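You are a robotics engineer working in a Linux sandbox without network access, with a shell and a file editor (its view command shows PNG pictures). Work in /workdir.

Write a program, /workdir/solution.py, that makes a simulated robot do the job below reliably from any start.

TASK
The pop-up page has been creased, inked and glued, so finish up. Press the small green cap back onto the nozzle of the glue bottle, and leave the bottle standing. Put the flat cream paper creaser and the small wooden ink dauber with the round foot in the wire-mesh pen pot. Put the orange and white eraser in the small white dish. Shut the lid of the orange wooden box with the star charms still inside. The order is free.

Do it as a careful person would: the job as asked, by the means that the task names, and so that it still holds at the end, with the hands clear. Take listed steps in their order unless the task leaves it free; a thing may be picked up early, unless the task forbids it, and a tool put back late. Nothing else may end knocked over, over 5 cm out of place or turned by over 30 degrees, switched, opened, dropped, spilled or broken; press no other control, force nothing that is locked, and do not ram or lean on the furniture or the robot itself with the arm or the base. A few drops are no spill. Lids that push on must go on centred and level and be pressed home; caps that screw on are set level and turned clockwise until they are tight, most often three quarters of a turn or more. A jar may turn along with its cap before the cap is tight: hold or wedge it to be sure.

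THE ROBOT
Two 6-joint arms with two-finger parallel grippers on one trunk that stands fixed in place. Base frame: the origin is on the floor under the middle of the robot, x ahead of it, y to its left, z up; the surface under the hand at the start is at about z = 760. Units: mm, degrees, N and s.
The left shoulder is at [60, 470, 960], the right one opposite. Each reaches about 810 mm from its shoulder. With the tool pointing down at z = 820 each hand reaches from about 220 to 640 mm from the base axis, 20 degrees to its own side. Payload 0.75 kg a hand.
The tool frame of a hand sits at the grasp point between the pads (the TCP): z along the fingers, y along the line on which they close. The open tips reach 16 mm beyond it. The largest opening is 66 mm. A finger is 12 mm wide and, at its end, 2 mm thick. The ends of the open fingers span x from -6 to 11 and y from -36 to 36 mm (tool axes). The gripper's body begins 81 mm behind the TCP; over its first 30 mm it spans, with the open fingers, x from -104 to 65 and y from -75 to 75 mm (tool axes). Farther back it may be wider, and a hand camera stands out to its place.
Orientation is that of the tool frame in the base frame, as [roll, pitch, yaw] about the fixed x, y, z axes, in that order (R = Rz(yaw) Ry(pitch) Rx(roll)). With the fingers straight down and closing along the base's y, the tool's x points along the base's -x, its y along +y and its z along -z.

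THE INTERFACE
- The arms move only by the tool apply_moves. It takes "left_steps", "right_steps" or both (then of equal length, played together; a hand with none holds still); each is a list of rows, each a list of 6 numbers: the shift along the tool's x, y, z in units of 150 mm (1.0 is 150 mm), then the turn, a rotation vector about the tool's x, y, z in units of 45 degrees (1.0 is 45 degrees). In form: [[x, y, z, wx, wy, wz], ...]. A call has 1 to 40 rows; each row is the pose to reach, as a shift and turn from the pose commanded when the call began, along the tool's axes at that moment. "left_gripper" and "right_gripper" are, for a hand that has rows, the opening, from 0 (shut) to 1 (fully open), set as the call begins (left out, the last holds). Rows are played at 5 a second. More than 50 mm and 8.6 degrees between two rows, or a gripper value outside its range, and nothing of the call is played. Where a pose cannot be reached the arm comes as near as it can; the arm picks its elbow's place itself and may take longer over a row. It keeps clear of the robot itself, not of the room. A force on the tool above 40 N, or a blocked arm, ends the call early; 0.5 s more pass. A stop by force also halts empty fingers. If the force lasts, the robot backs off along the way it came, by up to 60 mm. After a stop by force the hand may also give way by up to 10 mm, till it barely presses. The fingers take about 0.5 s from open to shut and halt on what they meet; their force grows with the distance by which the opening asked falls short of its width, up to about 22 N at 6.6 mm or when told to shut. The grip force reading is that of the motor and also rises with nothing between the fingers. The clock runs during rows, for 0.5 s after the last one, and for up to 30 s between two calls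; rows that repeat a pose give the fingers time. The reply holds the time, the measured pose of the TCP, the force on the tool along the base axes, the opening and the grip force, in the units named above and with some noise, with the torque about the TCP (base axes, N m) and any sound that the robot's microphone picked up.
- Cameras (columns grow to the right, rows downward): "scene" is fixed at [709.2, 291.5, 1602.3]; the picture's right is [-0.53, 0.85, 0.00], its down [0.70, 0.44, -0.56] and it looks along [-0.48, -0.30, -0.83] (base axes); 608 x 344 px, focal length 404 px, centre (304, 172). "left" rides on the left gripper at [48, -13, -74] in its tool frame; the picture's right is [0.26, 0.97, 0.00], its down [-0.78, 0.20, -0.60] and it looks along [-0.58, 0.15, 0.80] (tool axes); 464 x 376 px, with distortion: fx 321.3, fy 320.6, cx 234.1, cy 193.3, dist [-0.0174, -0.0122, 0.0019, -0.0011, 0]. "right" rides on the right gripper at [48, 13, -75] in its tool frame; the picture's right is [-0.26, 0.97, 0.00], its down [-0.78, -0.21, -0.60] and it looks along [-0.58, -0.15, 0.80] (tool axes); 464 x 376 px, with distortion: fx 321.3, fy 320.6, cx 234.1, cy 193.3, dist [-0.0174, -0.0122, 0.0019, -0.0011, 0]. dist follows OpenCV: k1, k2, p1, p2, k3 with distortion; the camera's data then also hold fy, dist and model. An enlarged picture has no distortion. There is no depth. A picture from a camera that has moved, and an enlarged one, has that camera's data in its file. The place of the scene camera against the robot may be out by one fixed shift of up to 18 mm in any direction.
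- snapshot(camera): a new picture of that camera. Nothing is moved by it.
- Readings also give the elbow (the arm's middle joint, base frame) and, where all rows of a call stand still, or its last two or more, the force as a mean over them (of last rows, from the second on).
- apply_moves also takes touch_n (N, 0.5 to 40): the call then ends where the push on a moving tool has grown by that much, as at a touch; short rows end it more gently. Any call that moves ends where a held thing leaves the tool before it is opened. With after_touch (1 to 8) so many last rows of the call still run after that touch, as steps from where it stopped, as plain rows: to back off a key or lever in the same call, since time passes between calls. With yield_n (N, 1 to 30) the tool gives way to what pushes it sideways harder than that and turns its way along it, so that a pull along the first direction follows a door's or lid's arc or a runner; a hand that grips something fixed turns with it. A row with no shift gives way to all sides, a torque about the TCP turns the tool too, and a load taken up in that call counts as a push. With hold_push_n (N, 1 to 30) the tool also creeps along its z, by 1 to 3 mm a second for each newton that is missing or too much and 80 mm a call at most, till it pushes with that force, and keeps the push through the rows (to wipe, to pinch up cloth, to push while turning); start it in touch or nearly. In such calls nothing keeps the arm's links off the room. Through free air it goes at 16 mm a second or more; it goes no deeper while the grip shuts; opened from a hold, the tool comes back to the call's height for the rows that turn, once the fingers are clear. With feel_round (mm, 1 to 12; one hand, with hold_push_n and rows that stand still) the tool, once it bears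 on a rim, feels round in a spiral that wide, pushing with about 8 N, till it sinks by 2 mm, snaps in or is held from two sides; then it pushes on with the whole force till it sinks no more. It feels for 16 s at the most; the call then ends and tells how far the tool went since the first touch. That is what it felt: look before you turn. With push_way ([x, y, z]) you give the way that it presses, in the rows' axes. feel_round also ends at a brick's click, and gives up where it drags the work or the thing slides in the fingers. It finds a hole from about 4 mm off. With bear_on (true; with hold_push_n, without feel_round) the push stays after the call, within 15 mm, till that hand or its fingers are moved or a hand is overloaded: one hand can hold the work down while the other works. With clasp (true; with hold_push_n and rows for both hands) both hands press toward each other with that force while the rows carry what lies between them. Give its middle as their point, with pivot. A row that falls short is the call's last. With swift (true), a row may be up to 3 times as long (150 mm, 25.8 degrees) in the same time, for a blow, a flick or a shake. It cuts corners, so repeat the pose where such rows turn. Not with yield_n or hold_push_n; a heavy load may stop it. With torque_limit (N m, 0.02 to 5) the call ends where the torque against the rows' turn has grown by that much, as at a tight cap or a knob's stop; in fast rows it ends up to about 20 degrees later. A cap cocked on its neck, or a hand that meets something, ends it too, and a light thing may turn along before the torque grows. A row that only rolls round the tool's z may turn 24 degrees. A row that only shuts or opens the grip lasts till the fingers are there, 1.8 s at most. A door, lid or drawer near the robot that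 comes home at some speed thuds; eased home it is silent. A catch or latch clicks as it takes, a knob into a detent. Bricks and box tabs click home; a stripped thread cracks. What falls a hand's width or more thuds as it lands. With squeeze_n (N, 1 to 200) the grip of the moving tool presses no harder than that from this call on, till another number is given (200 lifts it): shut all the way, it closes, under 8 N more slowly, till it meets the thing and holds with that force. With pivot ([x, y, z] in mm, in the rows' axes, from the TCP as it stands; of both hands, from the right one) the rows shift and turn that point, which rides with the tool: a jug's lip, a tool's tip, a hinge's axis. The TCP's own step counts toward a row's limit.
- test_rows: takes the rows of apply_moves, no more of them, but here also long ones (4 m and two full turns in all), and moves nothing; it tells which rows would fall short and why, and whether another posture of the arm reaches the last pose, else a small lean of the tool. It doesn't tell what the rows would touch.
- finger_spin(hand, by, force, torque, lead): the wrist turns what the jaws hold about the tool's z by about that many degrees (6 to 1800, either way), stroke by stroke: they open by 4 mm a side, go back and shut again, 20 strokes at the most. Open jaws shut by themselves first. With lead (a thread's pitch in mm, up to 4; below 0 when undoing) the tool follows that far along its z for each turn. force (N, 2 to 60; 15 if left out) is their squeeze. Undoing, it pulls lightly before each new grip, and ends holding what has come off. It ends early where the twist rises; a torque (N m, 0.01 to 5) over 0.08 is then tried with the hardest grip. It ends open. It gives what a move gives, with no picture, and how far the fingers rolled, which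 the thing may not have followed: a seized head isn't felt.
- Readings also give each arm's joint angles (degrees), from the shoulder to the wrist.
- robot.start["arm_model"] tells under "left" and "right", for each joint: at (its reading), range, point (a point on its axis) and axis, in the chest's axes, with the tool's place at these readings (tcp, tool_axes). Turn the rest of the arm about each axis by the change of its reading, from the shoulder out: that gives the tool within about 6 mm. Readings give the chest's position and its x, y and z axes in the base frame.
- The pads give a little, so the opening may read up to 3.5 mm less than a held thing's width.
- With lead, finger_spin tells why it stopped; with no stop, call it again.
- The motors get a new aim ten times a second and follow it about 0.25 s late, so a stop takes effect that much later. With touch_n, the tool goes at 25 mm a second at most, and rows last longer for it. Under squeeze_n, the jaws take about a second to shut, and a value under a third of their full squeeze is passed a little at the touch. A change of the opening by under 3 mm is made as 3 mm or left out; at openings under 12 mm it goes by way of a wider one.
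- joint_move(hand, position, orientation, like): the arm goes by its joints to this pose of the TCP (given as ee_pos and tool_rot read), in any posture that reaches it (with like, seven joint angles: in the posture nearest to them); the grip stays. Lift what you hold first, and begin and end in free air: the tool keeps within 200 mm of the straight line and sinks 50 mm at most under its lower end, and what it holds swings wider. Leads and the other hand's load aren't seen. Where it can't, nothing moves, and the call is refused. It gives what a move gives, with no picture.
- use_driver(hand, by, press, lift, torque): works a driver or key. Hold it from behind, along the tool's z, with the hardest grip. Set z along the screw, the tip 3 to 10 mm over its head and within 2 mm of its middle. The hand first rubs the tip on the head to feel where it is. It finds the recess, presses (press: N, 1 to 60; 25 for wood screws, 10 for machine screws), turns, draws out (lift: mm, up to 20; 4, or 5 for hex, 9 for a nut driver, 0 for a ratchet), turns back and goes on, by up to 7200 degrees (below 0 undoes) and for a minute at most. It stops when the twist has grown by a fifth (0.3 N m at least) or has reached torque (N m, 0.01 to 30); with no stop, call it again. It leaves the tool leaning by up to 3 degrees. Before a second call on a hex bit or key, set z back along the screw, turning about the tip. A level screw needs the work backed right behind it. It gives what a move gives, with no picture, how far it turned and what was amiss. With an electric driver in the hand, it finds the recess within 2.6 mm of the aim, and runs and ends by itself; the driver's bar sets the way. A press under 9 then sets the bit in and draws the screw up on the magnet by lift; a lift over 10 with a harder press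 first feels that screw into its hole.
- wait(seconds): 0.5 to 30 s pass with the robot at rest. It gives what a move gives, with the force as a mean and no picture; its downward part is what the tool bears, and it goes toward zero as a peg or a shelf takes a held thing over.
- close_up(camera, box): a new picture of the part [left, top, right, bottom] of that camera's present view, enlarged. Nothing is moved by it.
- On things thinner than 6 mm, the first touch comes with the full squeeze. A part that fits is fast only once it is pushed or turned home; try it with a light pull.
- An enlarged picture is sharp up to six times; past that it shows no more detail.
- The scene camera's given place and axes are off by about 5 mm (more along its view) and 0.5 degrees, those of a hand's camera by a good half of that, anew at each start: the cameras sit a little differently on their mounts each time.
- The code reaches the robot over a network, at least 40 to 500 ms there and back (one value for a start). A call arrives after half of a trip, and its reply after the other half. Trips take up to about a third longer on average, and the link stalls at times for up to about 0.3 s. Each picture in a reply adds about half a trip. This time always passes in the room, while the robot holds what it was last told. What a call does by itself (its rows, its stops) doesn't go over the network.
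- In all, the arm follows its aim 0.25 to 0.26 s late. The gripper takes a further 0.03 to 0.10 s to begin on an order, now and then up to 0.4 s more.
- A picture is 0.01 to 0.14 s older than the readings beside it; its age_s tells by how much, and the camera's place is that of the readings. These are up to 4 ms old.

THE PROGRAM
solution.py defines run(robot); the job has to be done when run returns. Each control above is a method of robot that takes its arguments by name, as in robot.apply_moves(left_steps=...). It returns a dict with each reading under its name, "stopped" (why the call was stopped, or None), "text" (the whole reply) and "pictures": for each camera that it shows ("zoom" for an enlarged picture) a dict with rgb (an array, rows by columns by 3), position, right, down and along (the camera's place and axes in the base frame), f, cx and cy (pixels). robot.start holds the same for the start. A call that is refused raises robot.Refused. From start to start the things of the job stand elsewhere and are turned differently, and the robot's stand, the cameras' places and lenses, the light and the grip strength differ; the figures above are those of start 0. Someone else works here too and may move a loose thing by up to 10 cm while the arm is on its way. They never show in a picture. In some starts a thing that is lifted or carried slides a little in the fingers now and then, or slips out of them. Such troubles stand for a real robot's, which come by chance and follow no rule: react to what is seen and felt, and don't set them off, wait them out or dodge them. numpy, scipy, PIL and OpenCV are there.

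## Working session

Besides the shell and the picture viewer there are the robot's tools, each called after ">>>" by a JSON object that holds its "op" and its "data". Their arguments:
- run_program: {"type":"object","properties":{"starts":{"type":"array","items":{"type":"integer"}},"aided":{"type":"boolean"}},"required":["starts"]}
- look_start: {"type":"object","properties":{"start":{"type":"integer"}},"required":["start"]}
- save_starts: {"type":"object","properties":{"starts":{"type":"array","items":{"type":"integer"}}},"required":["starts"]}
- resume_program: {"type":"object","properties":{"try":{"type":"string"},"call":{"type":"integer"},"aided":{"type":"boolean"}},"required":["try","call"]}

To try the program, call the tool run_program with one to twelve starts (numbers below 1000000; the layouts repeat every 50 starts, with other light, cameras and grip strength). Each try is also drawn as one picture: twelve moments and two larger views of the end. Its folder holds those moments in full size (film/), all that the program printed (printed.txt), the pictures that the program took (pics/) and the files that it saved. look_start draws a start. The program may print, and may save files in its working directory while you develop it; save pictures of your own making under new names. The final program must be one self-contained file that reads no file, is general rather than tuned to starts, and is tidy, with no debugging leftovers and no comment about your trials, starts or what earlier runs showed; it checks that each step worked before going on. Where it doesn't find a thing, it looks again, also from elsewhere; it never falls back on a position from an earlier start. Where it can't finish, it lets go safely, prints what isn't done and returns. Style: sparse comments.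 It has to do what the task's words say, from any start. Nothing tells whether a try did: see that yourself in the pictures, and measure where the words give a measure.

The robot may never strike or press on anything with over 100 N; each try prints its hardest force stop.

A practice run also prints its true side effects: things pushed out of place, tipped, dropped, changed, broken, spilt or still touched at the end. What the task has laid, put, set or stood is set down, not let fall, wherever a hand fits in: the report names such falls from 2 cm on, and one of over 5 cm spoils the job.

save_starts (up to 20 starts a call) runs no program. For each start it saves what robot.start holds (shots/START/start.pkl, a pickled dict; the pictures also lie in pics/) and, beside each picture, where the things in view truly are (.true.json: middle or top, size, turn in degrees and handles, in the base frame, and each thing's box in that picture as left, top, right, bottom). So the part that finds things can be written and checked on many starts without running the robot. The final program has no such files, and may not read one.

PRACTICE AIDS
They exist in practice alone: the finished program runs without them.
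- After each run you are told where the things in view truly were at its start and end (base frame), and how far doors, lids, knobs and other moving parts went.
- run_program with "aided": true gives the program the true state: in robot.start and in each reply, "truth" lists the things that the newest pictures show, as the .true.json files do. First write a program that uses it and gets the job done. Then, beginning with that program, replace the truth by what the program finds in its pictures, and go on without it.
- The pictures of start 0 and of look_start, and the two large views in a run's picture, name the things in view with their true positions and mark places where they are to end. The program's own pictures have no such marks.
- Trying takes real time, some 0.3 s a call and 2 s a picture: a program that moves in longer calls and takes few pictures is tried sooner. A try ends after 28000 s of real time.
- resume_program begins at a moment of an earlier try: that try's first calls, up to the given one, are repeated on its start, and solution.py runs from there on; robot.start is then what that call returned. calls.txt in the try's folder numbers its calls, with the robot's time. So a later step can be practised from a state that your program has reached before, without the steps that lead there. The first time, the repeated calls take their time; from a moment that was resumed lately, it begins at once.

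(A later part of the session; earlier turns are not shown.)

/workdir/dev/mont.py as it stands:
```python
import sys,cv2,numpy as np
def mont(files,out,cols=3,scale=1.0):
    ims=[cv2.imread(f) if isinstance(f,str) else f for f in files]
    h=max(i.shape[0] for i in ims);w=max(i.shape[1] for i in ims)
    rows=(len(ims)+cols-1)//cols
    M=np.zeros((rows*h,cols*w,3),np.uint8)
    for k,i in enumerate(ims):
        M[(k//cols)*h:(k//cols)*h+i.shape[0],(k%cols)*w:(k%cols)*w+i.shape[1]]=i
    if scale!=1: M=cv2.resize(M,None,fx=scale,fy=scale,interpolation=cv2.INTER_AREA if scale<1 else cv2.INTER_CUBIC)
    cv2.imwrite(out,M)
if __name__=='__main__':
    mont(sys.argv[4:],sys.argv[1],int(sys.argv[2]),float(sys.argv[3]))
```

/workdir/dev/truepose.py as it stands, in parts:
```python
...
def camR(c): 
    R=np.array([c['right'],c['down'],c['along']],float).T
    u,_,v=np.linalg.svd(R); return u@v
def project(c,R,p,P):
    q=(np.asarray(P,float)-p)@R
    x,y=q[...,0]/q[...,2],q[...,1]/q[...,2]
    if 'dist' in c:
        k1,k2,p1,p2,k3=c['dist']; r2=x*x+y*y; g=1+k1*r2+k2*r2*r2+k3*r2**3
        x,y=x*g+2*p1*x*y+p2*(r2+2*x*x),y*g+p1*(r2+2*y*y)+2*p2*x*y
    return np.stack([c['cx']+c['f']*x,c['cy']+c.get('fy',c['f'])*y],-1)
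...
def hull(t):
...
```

>>> {"op": "run_program", "data": {"starts": [0,7], "aided": true}}

```text
start 0: the program ran to its end; ended at 146 s after 103 calls; force stops 0; side effects: none; picture: runs/005_start0/film.png
truly, at the start (base frame, mm): eraser middle [265.0, -47.0, 766.0], turned 70.0 degrees; trinket dish middle [322.0, 101.0, 773.0], turned -77.0 degrees; glue bottle middle [470.0, -72.0, 845.0], turned -3.0 degrees; ink dauber middle [463.0, 288.0, 795.0], turned -168.0 degrees; pen pot middle [448.0, 100.0, 809.0], turned -99.0 degrees; trinket box lid middle [480.0, -180.0, 821.0], turned to 110.0 degrees (shut 0.0, open 110.0); bone folder middle [303.0, 305.0, 763.0], turned 150.0 degrees; star charm middle [422.0, -152.0, 765.0], turned -81.0 degrees; wooden trinket box middle [430.0, -180.0, 774.0], turned -90.0 degrees; star charm middle [439.0, -181.0, 765.0], turned -61.0 degrees; star charm middle [423.0, -210.0, 765.0], turned -41.0 degrees; glue cap middle [450.0, 20.0, 771.0], turned -90.0 degrees; kelp sticker middle [543.0, -104.0, 774.0], its own corners [[529.0, -75.0, 774.0], [529.0, -132.0, 774.0], [557.0, -132.0, 774.0], [557.0, -75.0, 774.0]], 100% lying open; sailing boat chipboard shape middle [548.0, 83.0, 775.0], turned -90.0 degrees; fair winds sticker middle [576.0, -104.0, 774.0], its own corners [[564.0, -75.0, 774.0], [564.0, -132.0, 774.0], [588.0, -132.0, 774.0], [588.0, -75.0, 774.0]], 100% lying open; seahorse chipboard shape middle [560.0, 149.0, 775.0], turned -90.0 degrees
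truly, at the end (base frame, mm): eraser middle [265.0, -47.0, 766.0], turned 70.0 degrees; trinket dish middle [322.0, 101.0, 773.0], turned -77.0 degrees; glue bottle middle [470.0, -72.0, 845.0], turned -3.0 degrees; ink dauber middle [463.0, 288.0, 795.0], turned -168.0 degrees; pen pot middle [448.0, 100.0, 809.0], turned -99.0 degrees; trinket box lid middle [480.0, -180.0, 821.0], turned to 110.0 degrees (shut 0.0, open 110.0); bone folder middle [303.0, 305.0, 763.0], turned 150.0 degrees
truly, parts that move: trinket box lid turns from 0 (shut) to 110 (open) degrees: 110 at the start, 110 to 110 on the way, 110 at the end; stapler arm turns from 0 (shut) to 7 (open) degrees: -0 at the start, -0 to -0 on the way, -0 at the end; journal cover turns from 0 (shut) to 190 (open) degrees: -0 at the start, -0 to -0 on the way, -0 at the end; first journal insert turns from 0 (shut) to 180 (open) degrees: -0 at the start, -0 to -0 on the way, -0 at the end; second journal insert turns from 0 (shut) to 175 (open) degrees: -0 at the start, -0 to -0 on the way, -0 at the end; third journal insert turns from 0 (shut) to 160 (open) degrees: -0 at the start, -0 to -0 on the way, -0 at the end
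 950.] err [ -1.6 -52.8  -3.5] [ 0.5  0.8 -0. ] F [11.8, 4.7, 0.9]  68.5
go r [ 330. -330.  880.] err [  0.3 -51.9   3.8] [ 0.9 -0.7 -0.1] F [1.7, -0.3, 6.9]  70.7
go r [ 330. -330.  840.] err [  1.2 -51.2   4.5] [ 1.  -0.7 -0.1] F [2.1, -0.9, 6.5]  72.6
go r [ 330. -330. 1040.] err [ -1.7 -54.4  -6.4] [ 0.5  1.1 -0.1] F [0.9, 2.0, -8.8]  75.5
go r [ 200. -450. 1100.] err [ -0.2 -55.8  -2.5] [ 1.2 -0.1 -0.1] F [7.1, -0.2, 2.6]  78.5
go l [ 330.  130. 1040.] err [0.6 3.2 2.4] [-0.3 -0.2 -0.2] F [-11.6, 15.0, -9.4]  82.0
go l [ 250.  130. 1040.] err [ 2.3 -1.7 -6.2] [ 0.9  0.5 -0.2] F [9.9, -15.9, 7.0]  84.2
go l [ 400.  130. 1040.] err [-2.   1.1  3.3] [-0.2 -0.1 -0.2] F [-18.0, 17.1, -11.6]  86.7
go l [ 400.    0. 1040.] err [-0.5 52.   6.5] [-1.  -0.9 -0.2] F [-2.1, 3.2, 1.8]  88.7
go l [ 300.    0. 1040.] err [ -0.5  53.4 -15.5] [ 2.   0.8 -0.1] F [5.1, -6.1, -2.0]  91.2
go l [ 300.  280. 1040.] err [ 1.  52.  -3.4] [-0.1  0.  -0.1] F [11.3, -8.4, 4.9]  94.8
go l [ 400.  280. 1040.] err [-3.7 54.1 -1.2] [-0.5 -0.4 -0.1] F [-14.5, 5.1, -9.4]  97.1
go l [ 330.  130. 1040.] err [-2.5 55.2  0.3] [-0.4 -0.5 -0.1] F [-10.8, 12.2, -8.5]  100.0
go l [ 330.  130. 1000.] err [-2.8 54.7  1. ] [-0.2 -0.3 -0.1] F [-15.3, 10.9, -6.0]  102.4
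go l [ 330.  130. 1000.] err [ 0.  52.2 -6.3] [ 0.6  0.5 -0.1] F [10.2, -13.8, 3.5]  105.3
go l [ 400.  130. 1000.] err [-2.6 54.6  0.8] [-0.6 -0.3 -0.1] F [-14.7, 12.4, -7.7]  108.4
go l [ 400.  130. 1000.] err [-2.2 54.8  1. ] [-0.4 -0.2  0.3] F [-7.5, 6.4, -0.9]  111.4
go l [ 400.  130. 1000.] err [-2.  54.6  1. ] [-0.4 -0.3 -0.5] F [-4.5, 3.6, -0.4]  116.9
go l [ 400.  130. 1000.] err [-2.1 54.1  1. ] [-0.5 -0.2 -0.1] F [-7.2, 4.9, -2.4]  119.8
go l [ 330.  130. 1040.] err [ 1.6 52.1 -7.8] [0.3 0.4 0.3] F [9.7, -9.7, 1.6]  124.0
go l [ 450.  100. 1000.] err [-1.9 53.2  7. ] [-0.9 -0.7 -0.1] F [1.4, -3.6, 7.2]  127.2
go l [ 450.  100. 1000.] err [-1.2 51.6 -9.6] [ 0.4  1.  -0.3] F [13.3, -11.5, -0.1]  129.3
go l [ 330.  130. 1040.] err [-1.4 56.   1. ] [-0.6 -0.6 -0.2] F [-10.2, 12.0, -8.4]  132.6
go l [330. 330. 950.] err [ 0.2 51.4 -4.7] [-0.4  0.6 -0.2] F [13.9, -5.1, 2.5]  135.7
go l [290. 330. 880.] err [ 1.1 51.3 -0.3] [-0.7 -0.4 -0.3] F [6.5, -1.9, 5.0]  137.8
go l [290. 330. 840.] err [ 2.8 50.1  2.4] [-0.9 -0.9 -0.2] F [3.4, -0.2, 7.0]  139.8
go l [ 330.  330. 1040.] err [-3.8 53.4 -8.9] [-0.5  1.1 -0.1] F [-0.7, -0.1, -10.0]  142.7
go l [ 200.  450. 1100.] err [-0.6 54.9 -5.1] [-1.  -0.1 -0.1] F [7.0, 0.9, 1.6]  145.7

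start 7: the program ran to its end; ended at 141 s after 103 calls; force stops 0; side effects: none; picture: runs/005_start7/film.png
truly, at the start (base frame, mm): eraser middle [398.0, -253.0, 766.0], turned -131.0 degrees; trinket dish middle [326.0, -31.0, 773.0], turned 13.0 degrees; glue bottle middle [507.0, -87.0, 845.0], turned 86.0 degrees; ink dauber middle [472.0, 236.0, 795.0], turned 19.0 degrees; pen pot middle [505.0, 80.0, 809.0], turned -90.0 degrees; trinket box lid middle [530.0, -230.0, 821.0], turned to 110.0 degrees (shut 0.0, open 110.0); bone folder middle [318.0, 207.0, 763.0], turned -121.0 degrees; glue cap middle [500.0, -30.0, 771.0], turned -90.0 degrees; star charm middle [472.0, -202.0, 765.0], turned -81.0 degrees; wooden trinket box middle [480.0, -230.0, 774.0], turned -90.0 degrees; star charm middle [473.0, -260.0, 765.0], turned -41.0 degrees; star charm middle [489.0, -231.0, 765.0], turned -61.0 degrees; sailing boat chipboard shape middle [598.0, 33.0, 775.0], turned -90.0 degrees; kelp chipboard shape middle [600.0, -11.0, 775.0], turned -90.0 degrees; seahorse chipboard shape middle [610.0, 99.0, 775.0], turned -90.0 degrees; lighthouse chipboard shape middle [612.0, 70.0, 775.0], turned -90.0 degrees
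truly, at the end (base frame, mm): eraser middle [398.0, -253.0, 766.0], turned -131.0 degrees; trinket dish middle [326.0, -31.0, 773.0], turned 13.0 degrees; glue bottle middle [507.0, -87.0, 845.0], turned 86.0 degrees; ink dauber middle [472.0, 236.0, 795.0], turned 19.0 degrees; pen pot middle [505.0, 80.0, 809.0], turned -90.0 degrees; trinket box lid middle [530.0, -230.0, 821.0], turned to 110.0 degrees (shut 0.0, open 110.0); bone folder middle [318.0, 207.0, 763.0], turned -121.0 degrees
truly, parts that move: trinket box lid turns from 0 (shut) to 110 (open) degrees: 110 at the start, 110 to 110 on the way, 110 at the end; stapler arm turns from 0 (shut) to 7 (open) degrees: -0 at the start, -0 to -0 on the way, -0 at the end; journal cover turns from 0 (shut) to 190 (open) degrees: -0 at the start, -0 to -0 on the way, -0 at the end; first journal insert turns from 0 (shut) to 180 (open) degrees: -0 at the start, -0 to -0 on the way, -0 at the end; second journal insert turns from 0 (shut) to 175 (open) degrees: -0 at the start, -0 to -0 on the way, -0 at the end; third journal insert turns from 0 (shut) to 160 (open) degrees: -0 at the start, -0 to -0 on the way, -0 at the end
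.  950.] err [  0.6 -52.5  -4. ] [0.3 1.  0.1] F [12.2, 5.3, 1.2]  66.1
go r [ 330. -330.  880.] err [  1.7 -52.9   3.5] [ 0.8 -0.4  0. ] F [0.4, 1.1, 7.2]  68.1
go r [ 330. -330.  840.] err [  2.1 -52.5   4.1] [ 0.8 -0.4  0. ] F [0.7, 0.5, 6.3]  69.9
go r [ 330. -330. 1040.] err [ -1.3 -53.9  -9.2] [ 0.5  1.4 -0. ] F [2.4, 1.5, -7.5]  72.8
go r [ 200. -450. 1100.] err [  0.9 -55.9  -3.5] [ 1.   0.4 -0. ] F [5.5, -0.7, -0.2]  75.7
go l [ 330.  130. 1040.] err [-0.8  4.7  3.7] [-0.7 -0.1 -0. ] F [-10.9, 14.8, -7.6]  79.3
go l [ 250.  130. 1040.] err [ 0.8  0.5 -5.2] [ 0.6  0.7 -0. ] F [9.2, -15.0, 5.3]  81.3
go l [ 400.  130. 1040.] err [-1.8 -0.1  2.2] [-0.7  0.1  0.1] F [-16.7, 15.9, -9.8]  83.8
go l [ 400.    0. 1040.] err [ 0.6 56.8  2.4] [-0.3  0.3  0. ] F [-10.3, 13.4, -6.3]  85.4
go l [ 300.    0. 1040.] err [ 1.6 53.3 -9.2] [ 0.9  1.  -0. ] F [14.5, -21.9, 7.3]  87.7
go l [ 300.  280. 1040.] err [-0.6 54.7 -3.7] [-0.5  0.9  0.1] F [10.4, -7.5, 5.0]  91.2
go l [ 400.  280. 1040.] err [-1.6 54.8 -1.2] [-1.   0.1  0.1] F [-13.0, 4.1, -7.8]  93.5
go l [ 330.  130. 1040.] err [-1.2 57.   2.1] [-0.9  0.1  0. ] F [-9.5, 10.8, -5.9]  96.2
go l [ 330.  130. 1000.] err [-1.  56.5  2.2] [-0.5 -0.4  0.3] F [-14.3, 10.2, -5.4]  98.4
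go l [ 330.  130. 1000.] err [ 0.1 55.  -5.4] [ 0.3  0.8 -0.1] F [10.3, -12.0, 2.5]  101.3
go l [ 400.  130. 1000.] err [-1.7 57.6  1.5] [-0.6  0.1 -0.1] F [-14.0, 10.4, -6.2]  104.3
go l [ 400.  130. 1000.] err [-1.3 57.1  1.9] [-0.7 -0.   0.1] F [-5.8, 5.7, -1.7]  107.2
go l [ 400.  130. 1000.] err [-2.2 56.   2.3] [-0.6  0.1 -0.1] F [-3.9, 3.6, 0.1]  112.7
go l [ 400.  130. 1000.] err [-1.8 56.2  2.3] [-0.6  0.1 -0.3] F [-4.8, 4.4, -0.3]  115.5
go l [ 330.  130. 1040.] err [ 0.9 54.1 -6. ] [0.2 0.7 0.4] F [12.6, -12.3, 4.1]  119.5
go l [ 450.  100. 1000.] err [-0.7 56.7  6.6] [-0.8 -0.2  0. ] F [-0.3, -1.1, 5.3]  122.6
go l [ 450.  100. 1000.] err [  0.4  53.7 -10.6] [ 0.4  1.3 -0. ] F [12.2, -10.9, 0.6]  124.7
go l [ 330.  130. 1040.] err [-0.9 57.7  2.6] [-0.8 -0.3 -0.2] F [-10.0, 11.3, -8.1]  127.9
go l [330. 330. 950.] err [-1.3 54.2 -4. ] [-0.7  0.8 -0.1] F [12.0, -5.7, 3.1]  131.0
go l [290. 330. 880.] err [-0.5 54.   1.4] [-0.9  0.  -0.3] F [8.0, -1.5, 2.9]  133.0
go l [290. 330. 840.] err [-0.7 53.   3.3] [-1.2 -0.6 -0.1] F [2.7, 0.0, 7.6]  135.0
go l [ 330.  330. 1040.] err [-1.3 54.3 -9.1] [-0.8  0.9  0. ] F [-2.6, 0.2, -8.4]  137.9
go l [ 200.  450. 1100.] err [-0.5 58.1 -3.4] [-1.3  0.1  0.1] F [6.6, -1.1, 0.2]  140.7
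```

```bash
cd /workdir; python3 - <<'E'
import pickle
L=pickle.load(open('runs/005_start0/log.pkl','rb'))
r=L['hand'][3][2]
print([l for l in r['text'].split('\n') if not l.startswith('left')]); print(r['stopped'], [k for k in r])
s=L['hand'][3][3]; print(s['text'][:300], s.keys())
E
python3 dev/mont.py dev/m.png 6 0.65 $(ls runs/005_start0/pics/*right.png | tail -n +2 | head -22)
```

```text
['time_s: 21.5', 'right_ee_pos: [400.1, -55.4, 1043.5]', 'right_tool_rot: [179.7, 0.1, -179.9]', 'right_wrist_force: [-6.8, -9.5, -2.6]', 'right_moment: [0.28, -0.21, 0.08]', 'right_width: 65.9', 'right_grasp_force: 0.1', 'right_joint angles: [50.6, 48.8, 0.0, 15.5, 0.2, 115.5, 50.5]', 'right_elbow: [228.0, -265.1, 1113.1]', 'right hand out of reach, approached as far as the arm can: row 4 (row 4: the arm is stretched; short by 28.0 mm and 0.0 degrees)', "right joints allow a turn about the tool's z of: [120.0, -220.0]", 'chest position: [-0.1, -0.0, 960.2]', 'chest axes: [[1.0, 0.0, 0.0], [0.0, 1.0, 0.0], [0.0, 0.0, 1.0]]']
None ['stopped', 'text', 'time_s', 'left_ee_pos', 'left_tool_rot', 'left_wrist_force', 'left_moment', 'left_width', 'left_grasp_force', 'left_joint angles', 'left_elbow', 'right_ee_pos', 'right_tool_rot', 'right_wrist_force', 'right_moment', 'right_width', 'right_grasp_force', 'right_joint angles', 'right_elbow', 'right hand out of reach, approached as far as the arm can', "right joints allow a turn about the tool's z of", 'chest position', 'chest axes', 'truth', 'pictures']
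taken dict_keys(['stopped', 'text', 'taken', 'truth', 'pictures'])
```

View /workdir/dev/m.png

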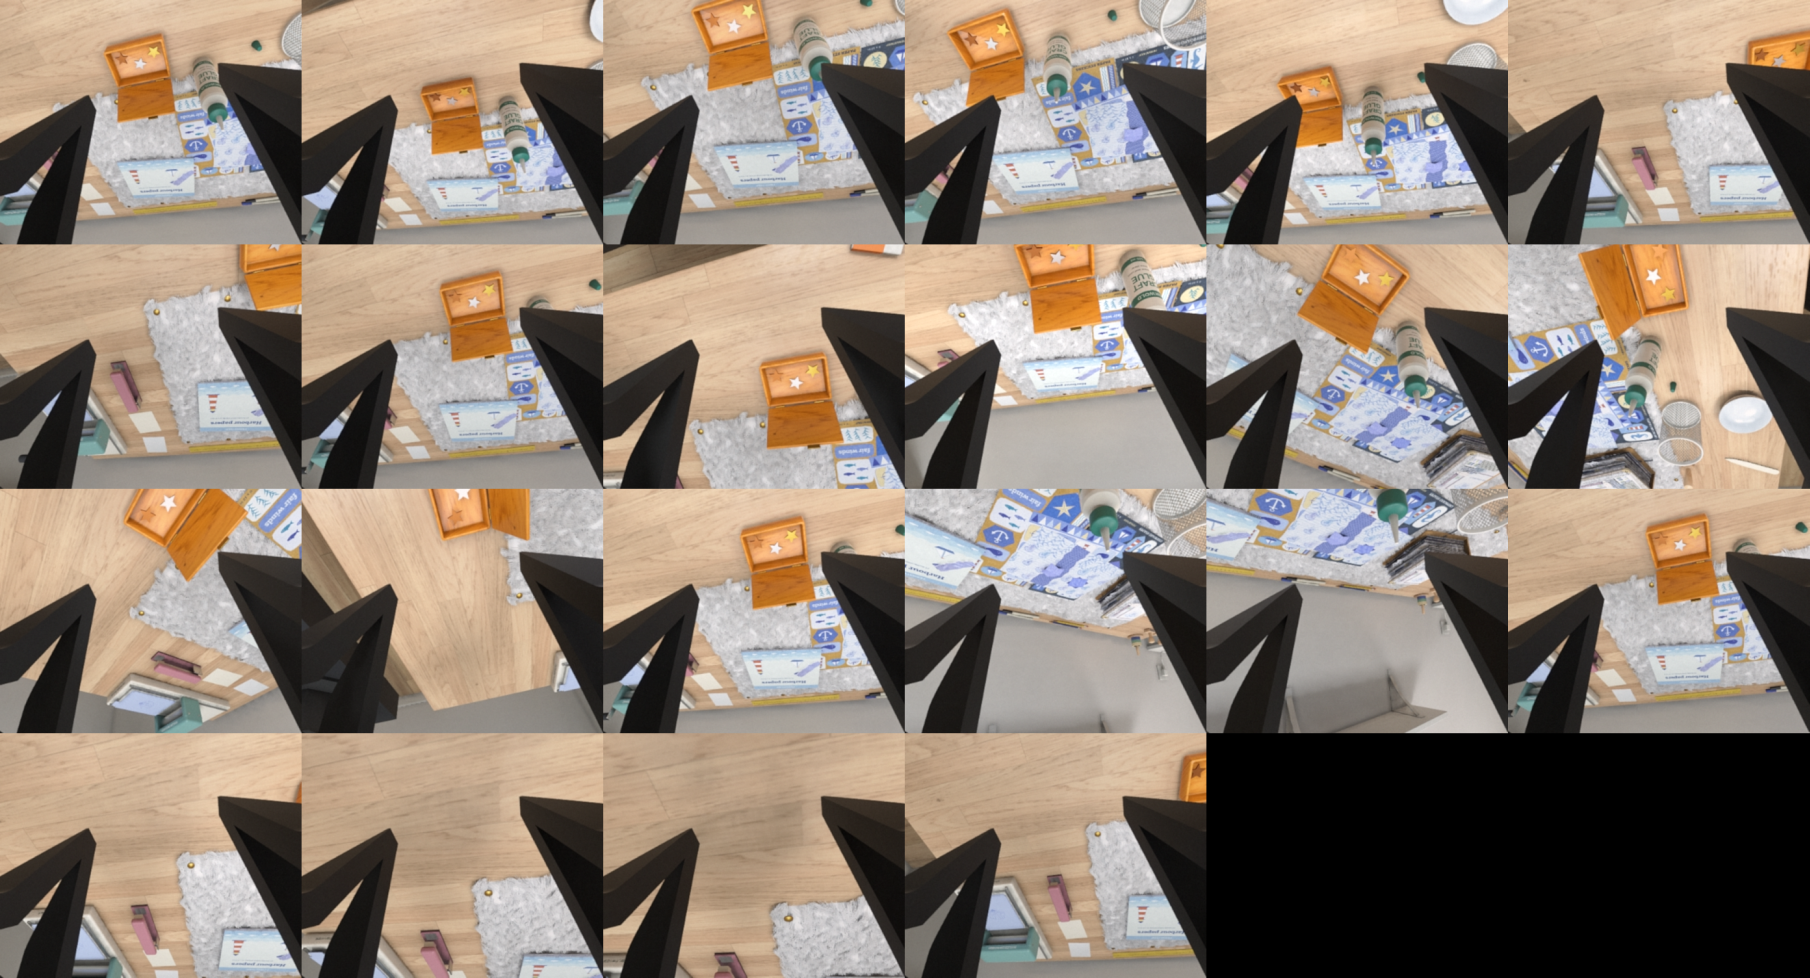

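```bash
cd /workdir; cat > dev/ortho.py <<'E'
import sys,pickle,numpy as np,cv2
sys.path.insert(0,'dev')
from truepose import *
X0,Y0,W,H=180,-520,1040,560   # rows x, cols y
def ortho(c,R,p,z=760,res=1.0):
    xs=X0+np.arange(int(H/res))*res; ys=Y0+np.arange(int(W/res))*res
    P=np.stack([*np.meshgrid(xs,ys,indexing='ij'),np.full((len(xs),len(ys)),z)],-1)
    u=project(c,R,p,P).astype(np.float32); h,w=c['rgb'].shape[:2]
    q=(P-p)@R
    ok=(u[...,0]>=0)&(u[...,0]<=w-1)&(u[...,1]>=0)&(u[...,1]<=h-1)&(q[...,2]>0)&(np.hypot(q[...,0],q[...,1])<1.2*q[...,2])
    return cv2.remap(c['rgb'],u[...,0],u[...,1],cv2.INTER_LINEAR)*ok[...,None].astype(np.uint8),ok
def hp(im,ok,s1=0.8,s2=5):
    g=np.log(im.astype(np.float32).mean(2)+10); m=ok.astype(np.float32)
    f=lambda s: cv2.GaussianBlur(g*m,(0,0),s)/(cv2.GaussianBlur(m,(0,0),s)+1e-6)
    return (f(s1)-f(s2))*m
if __name__=='__main__':
    L=pickle.load(open(sys.argv[1]+'/log.pkl','rb'))
    M=np.zeros((H,W,3),np.uint8); OK=np.zeros((H,W),bool); G=np.zeros((H,W),np.float32)
    for r in L['scene']:
        c=list(r['pictures'].values())[0]; im,ok=ortho(c,camR(c),c['position']); M[ok]=im[ok]; OK|=ok; G[ok]=hp(im,ok)[ok]
    v=lambda g: cv2.cvtColor(np.clip(128+g*3000,0,255).astype(np.uint8),cv2.COLOR_GRAY2BGR)
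    out=[M[...,::-1],v(G)]
    c=L['hand'][1][3]['pictures']['right']; im,ok=ortho(c,camR(c),c['position']); a=v(hp(im,ok))
    c=L['hand'][22+5][3]['pictures']['left']; im,ok=ortho(c,camR(c),c['position']); b=v(hp(im,ok)); a[ok]=b[ok]
    cv2.imwrite('dev/m.png',np.vstack(out+[a]))
E
python3 dev/ortho.py runs/005_start7
```

```text
(no output)
```

View /workdir/dev/m.png

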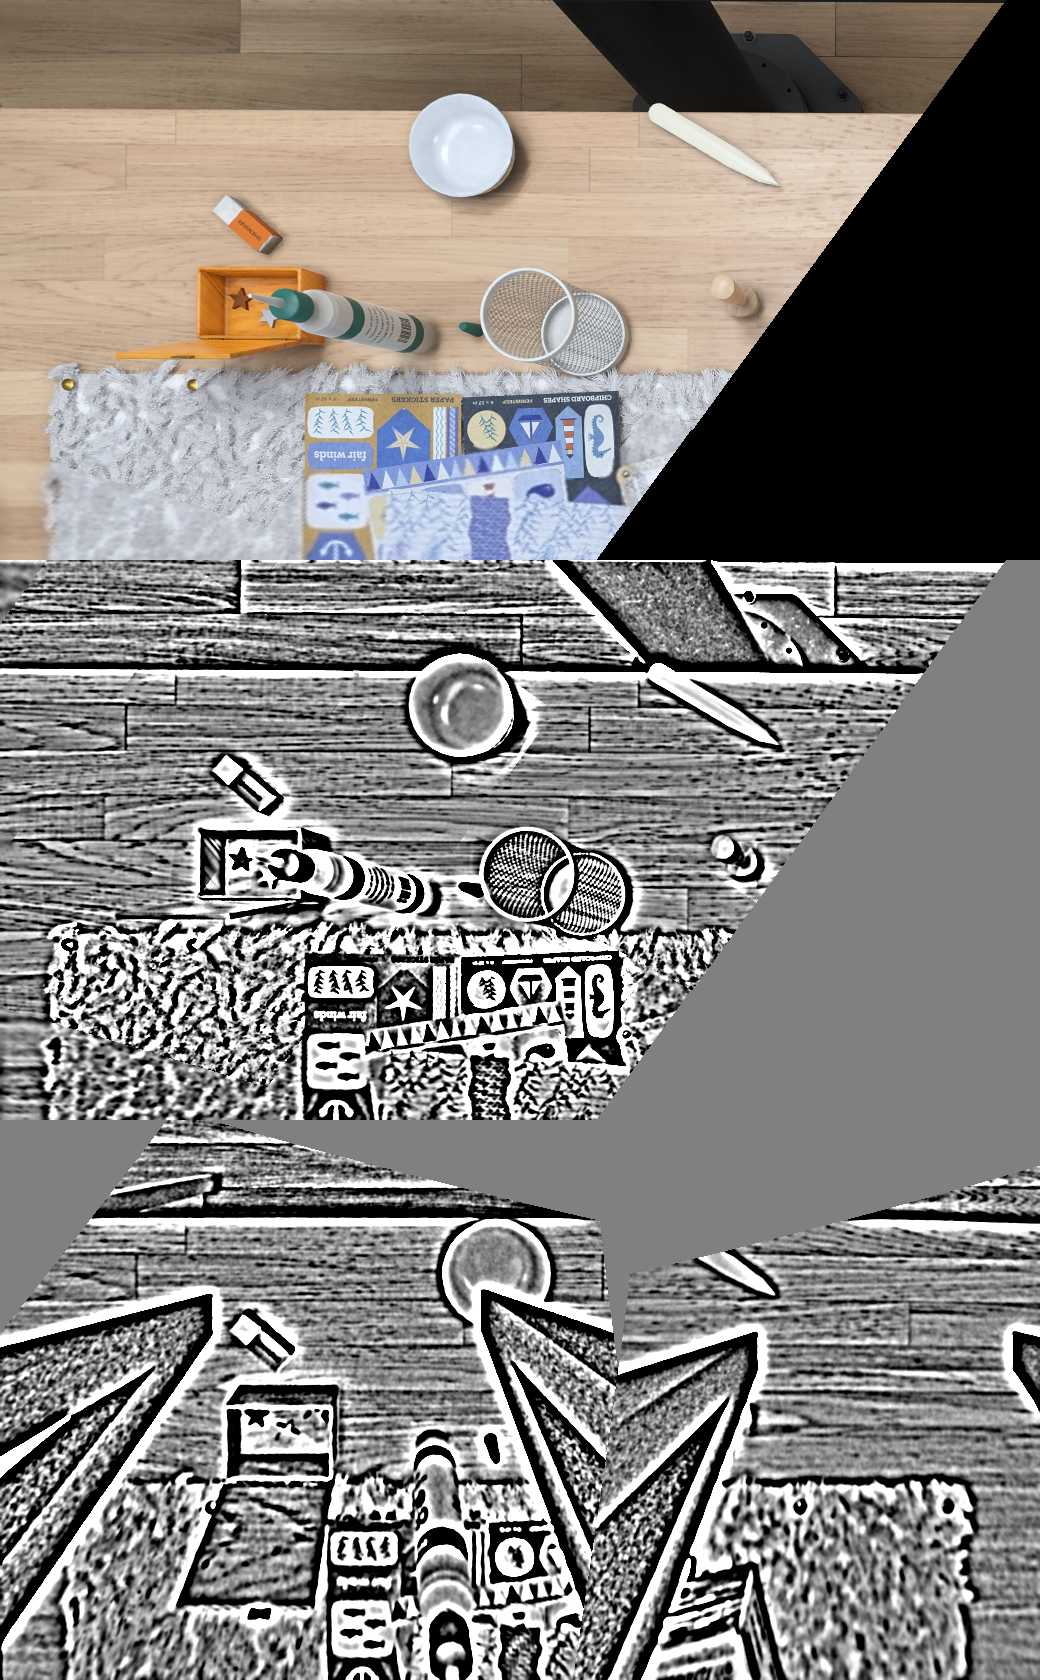

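```bash
cd /workdir; cat > dev/reg0.py <<'E'
import sys,pickle,numpy as np,cv2,time
sys.path.insert(0,'dev')
from truepose import *
np.set_printoptions(suppress=True, precision=1, linewidth=170)
X0,Y0,W,H=200,-620,1240,420
GRID=np.stack([*np.meshgrid(X0+np.arange(H),Y0+np.arange(W),indexing='ij'),np.full((H,W),760)],-1).astype(float)
def chroma(im):
    l=np.log(cv2.GaussianBlur(im.astype(np.float32),(0,0),1.2)+4); return np.dstack([l[...,0]-l[...,1],l[...,1]-l[...,2],l.mean(2)])
def ortho(c,R,p):
    u=project(c,R,p,GRID).astype(np.float32); h,w=c['rgb'].shape[:2]; q=(GRID-p)@R
    ok=(u[...,0]>=0)&(u[...,0]<=w-1)&(u[...,1]>=0)&(u[...,1]<=h-1)&(np.hypot(q[...,0],q[...,1])<1.2*q[...,2])
    res=np.linalg.norm(q,axis=-1)/c['f']
    im=c['rgb'].astype(np.float32); s=0.5/np.median(res[ok]) if ok.any() else 0
    if s>0.5: im=cv2.GaussianBlur(im,(0,0),s)
    return cv2.remap(im,u[...,0],u[...,1],cv2.INTER_LINEAR),ok,res
def wood(im,ok):
    ch=chroma(im); m=ok&(ch[...,0]>0.05)&(ch[...,0]<0.42)&(ch[...,1]>0.05)&(ch[...,1]<0.5)&(ch[...,2]>4.3)
    if m.sum()<100: return m
    md=np.median(ch[m],0); m&=(np.abs(ch[...,0]-md[0])<0.08)&(np.abs(ch[...,1]-md[1])<0.1)&(np.abs(ch[...,2]-md[2])<0.3)
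    return cv2.erode(m.astype(np.uint8),np.ones((5,5),np.uint8))>0
def grain(im,m):
    g=np.log(im.mean(2)+10); mf=m.astype(np.float32)
    f=lambda a,s: cv2.GaussianBlur(a*mf,(0,0),s)/(cv2.GaussianBlur(mf,(0,0),s)+1e-6)
    d=f(g,0.9); d=d-f(d,4)
    d=d-0.7*cv2.blur(d*mf,(25,1))/(cv2.blur(mf,(25,1))+1e-6)
    d=d/np.sqrt(f(d*d,8)+0.002**2)
    return np.clip(d,-2.5,2.5)*mf
def match(G,M,g,m,rad,ph=32,pw=48):
    out=[]
    for i in range(0,H-ph,ph//2):
        for j in range(0,W-pw,pw//2):
            if m[i:i+ph,j:j+pw].mean()<0.7: continue
            a,b=max(i-rad,0),max(j-rad,0); S=G[a:i+ph+rad,b:j+pw+rad]; T=g[i:i+ph,j:j+pw]
            s=cv2.matchTemplate(S,T,cv2.TM_CCORR)/(T*T).sum()
            k,l=np.unravel_index(s.argmax(),s.shape)
            if not(0<k<s.shape[0]-1 and 0<l<s.shape[1]-1) or s[k,l]<0.25: continue
            dk=0.5*(s[k+1,l]-s[k-1,l])/(2*s[k,l]-s[k+1,l]-s[k-1,l]); dl=0.5*(s[k,l+1]-s[k,l-1])/(2*s[k,l]-s[k,l+1]-s[k,l-1])
            out.append([X0+i+ph/2-.5,Y0+j+pw/2-.5,a+k+dk-i,b+l+dl-j,s[k,l]])
    return np.array(out).reshape(-1,5)
def register(G,M,c,R,p):
    R0,p0=R,p; x=np.zeros(6)
    for rad in (60,10,4,3):
        im,ok,res=ortho(c,R,p); m=wood(im,ok&(res<2)); g=grain(im,m); A=match(G,M,g,m,rad)
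        if len(A)<6: return None
        src=A[:,:2]; dst=src+A[:,2:4]
        _,inl=cv2.findHomography(src,dst,cv2.RANSAC,2.0) if rad>10 else (0,np.ones(len(A)))
        inl=inl.ravel()>0
        if inl.sum()<6: return None
        d=(np.c_[src,np.full(len(src),760)]-p)[inl]@R; dst=dst[inl]
        def res_(x):
            Rn=Rot.from_rotvec(x[3:],degrees=True).as_matrix()@R0; pn=p0+x[:3]; v=d@Rn.T
            e=(pn+v*((760-pn[2])/v[:,2:]))[:,:2]-dst
            return np.r_[(e/[0.2,0.3]).ravel(),x[:3]/20,x[3:]/6]
        r=least_squares(res_,x,loss='cauchy',f_scale=1.5); x=r.x
        R=Rot.from_rotvec(x[3:],degrees=True).as_matrix()@R0; p=p0+x[:3]
    e=r.fun[:-6].reshape(-1,2)*[0.2,0.3]
    return R,p,(np.hypot(*e.T)<0.8).sum(),len(e),np.sqrt(np.diag(np.linalg.inv(r.jac.T@r.jac)))
def scene_fix(L):
    cs=[(list(r['pictures'].values())[0],r['truth']) for r in L['scene']]
    R0=camR(cs[0][0]); p0=cs[0][0]['position']
    def res(x):
        R=Rot.from_rotvec(x[3:],degrees=True).as_matrix()@R0; p=p0+x[:3]; o=[]
        for c,T in cs:
            h,w=c['rgb'].shape[:2]
            for t in T:
                P=hull(t)
                if P is None or 'box' not in t or t['name']=='star charm': continue
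                u=project(c,R,p,P); B=np.array(t['box'],float)
                o.append((np.r_[u.min(0),u.max(0)]-B)*np.array([B[0]>1,B[1]>1,B[2]<w-1,B[3]<h-1]))
        return np.r_[np.concatenate(o),x[:3]/15,x[3:]/0.5]
    r=least_squares(res,np.zeros(6),loss='cauchy',f_scale=1); x=r.x; print('scene',x,np.median(np.abs(r.fun[r.fun!=0])),np.sqrt(np.diag(np.linalg.inv(r.jac.T@r.jac))))
    return Rot.from_rotvec(x[3:],degrees=True).as_matrix()@R0,p0+x[:3]
if __name__=='__main__':
    L=pickle.load(open(sys.argv[1]+'/log.pkl','rb'))
    Rs,ps=scene_fix(L)
    IM=np.zeros((H,W,3),np.float32); G=np.zeros((H,W),np.float32); M=np.zeros((H,W),bool)
    for r in L['scene'][1:]:
        c=list(r['pictures'].values())[0]; im,ok,_=ortho(c,Rs,ps); m=wood(im,ok); g=grain(im,m); G[m]=g[m]; M|=m
    cv2.imwrite('dev/m.png',np.clip(128+G*50,0,255).astype(np.uint8))
    out=[]
    for side,cmd,r,s in L['hand']:
        c=s['pictures'][side]; R0=camR(c); t=time.time(); o=register(G,M,c,R0,c['position'])
        if o is None: print(side,cmd,'fail'); continue
        R,p=o[:2]; dR=R@R0.T; tcp=np.array(r[side+'_ee_pos']); d=dR@(tcp-c['position'])+p-tcp
        w=Rot.from_matrix(dR).as_rotvec(degrees=True); Rt=Rot.from_euler('xyz',r[side+'_tool_rot'],degrees=True).as_matrix()
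        print(side[0],tcp.round(),cmd[3:],'d',d,'w',w,'wtool',Rt.T@w,o[2:4],'sd',o[4][[0,3,4]])
        out.append((side,r,c,R,p,o[2],o[4]))
    pickle.dump((L['start']['arm_model'],out),open(sys.argv[1]+'/reg.pkl','wb'))
E
time python3 dev/reg0.py runs/005_start0;  python3 dev/reg0.py runs/005_start7
```

```text
Traceback (most recent call last):
  File "/workdir/dev/reg0.py", line 75, in <module>
    Rs,ps=scene_fix(L)
          ~~~~~~~~~^^^
  File "/workdir/dev/reg0.py", line 71, in scene_fix
    r=least_squares(res,np.zeros(6),loss='cauchy',f_scale=1); x=r.x; print('scene',x,np.median(np.abs(r.fun[r.fun!=0])),np.sqrt(np.diag(np.linalg.inv(r.jac.T@r.jac))))
  File "/workdir/dev/reg0.py", line 70, in res
    return np.r_[np.concatenate(o),x[:3]/15,x[3:]/0.5]
                 ~~~~~~~~~~~~~~^^^
ValueError: need at least one array to concatenate

real	0m0.486s
user	0m0.587s
sys	0m0.069s
Traceback (most recent call last):
  File "/workdir/dev/reg0.py", line 75, in <module>
    Rs,ps=scene_fix(L)
          ~~~~~~~~~^^^
  File "/workdir/dev/reg0.py", line 71, in scene_fix
    r=least_squares(res,np.zeros(6),loss='cauchy',f_scale=1); x=r.x; print('scene',x,np.median(np.abs(r.fun[r.fun!=0])),np.sqrt(np.diag(np.linalg.inv(r.jac.T@r.jac))))
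  File "/workdir/dev/reg0.py", line 70, in res
    return np.r_[np.concatenate(o),x[:3]/15,x[3:]/0.5]
                 ~~~~~~~~~~~~~~^^^
ValueError: need at least one array to concatenate
```

```bash
cd /workdir; python3 - <<'E'
import pickle
L=pickle.load(open('runs/005_start0/log.pkl','rb'))
print(str(L['scene'][0]['truth'])[:500]); print(str(L['scene'][3]['truth'])[:500])
E
```

```text
[{'name': 'eraser', 'centre': [265.0, -47.0, 766.0], 'size': [62.0, 22.0, 12.0], 'yaw': 70.0, 'tilt': 0, 'foot_top_z': [760.0, 772.0]}, {'name': 'trinket dish', 'centre': [322.0, 101.0, 773.0], 'size': [100.0, 98.0, 25.0], 'yaw': -77.0, 'tilt': 0, 'foot_top_z': [760.0, 785.0]}, {'name': 'glue bottle', 'centre': [470.0, -72.0, 845.0], 'size': [38.0, 38.0, 170.0], 'yaw': -3.0, 'tilt': 0, 'foot_top_z': [760.0, 930.0]}, {'name': 'ink dauber', 'centre': [463.0, 288.0, 795.0], 'size': [32.0, 32.0, 70.
[{'name': 'eraser', 'centre': [265.0, -47.0, 766.0], 'size': [62.0, 22.0, 12.0], 'yaw': 70.0, 'tilt': 0, 'foot_top_z': [760.0, 772.0]}, {'name': 'trinket dish', 'centre': [322.0, 101.0, 773.0], 'size': [100.0, 98.0, 25.0], 'yaw': -77.0, 'tilt': 0, 'foot_top_z': [760.0, 785.0]}, {'name': 'glue bottle', 'centre': [470.0, -72.0, 845.0], 'size': [38.0, 38.0, 170.0], 'yaw': -3.0, 'tilt': 0, 'foot_top_z': [760.0, 930.0]}, {'name': 'ink dauber', 'centre': [463.0, 288.0, 795.0], 'size': [32.0, 32.0, 70.
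```

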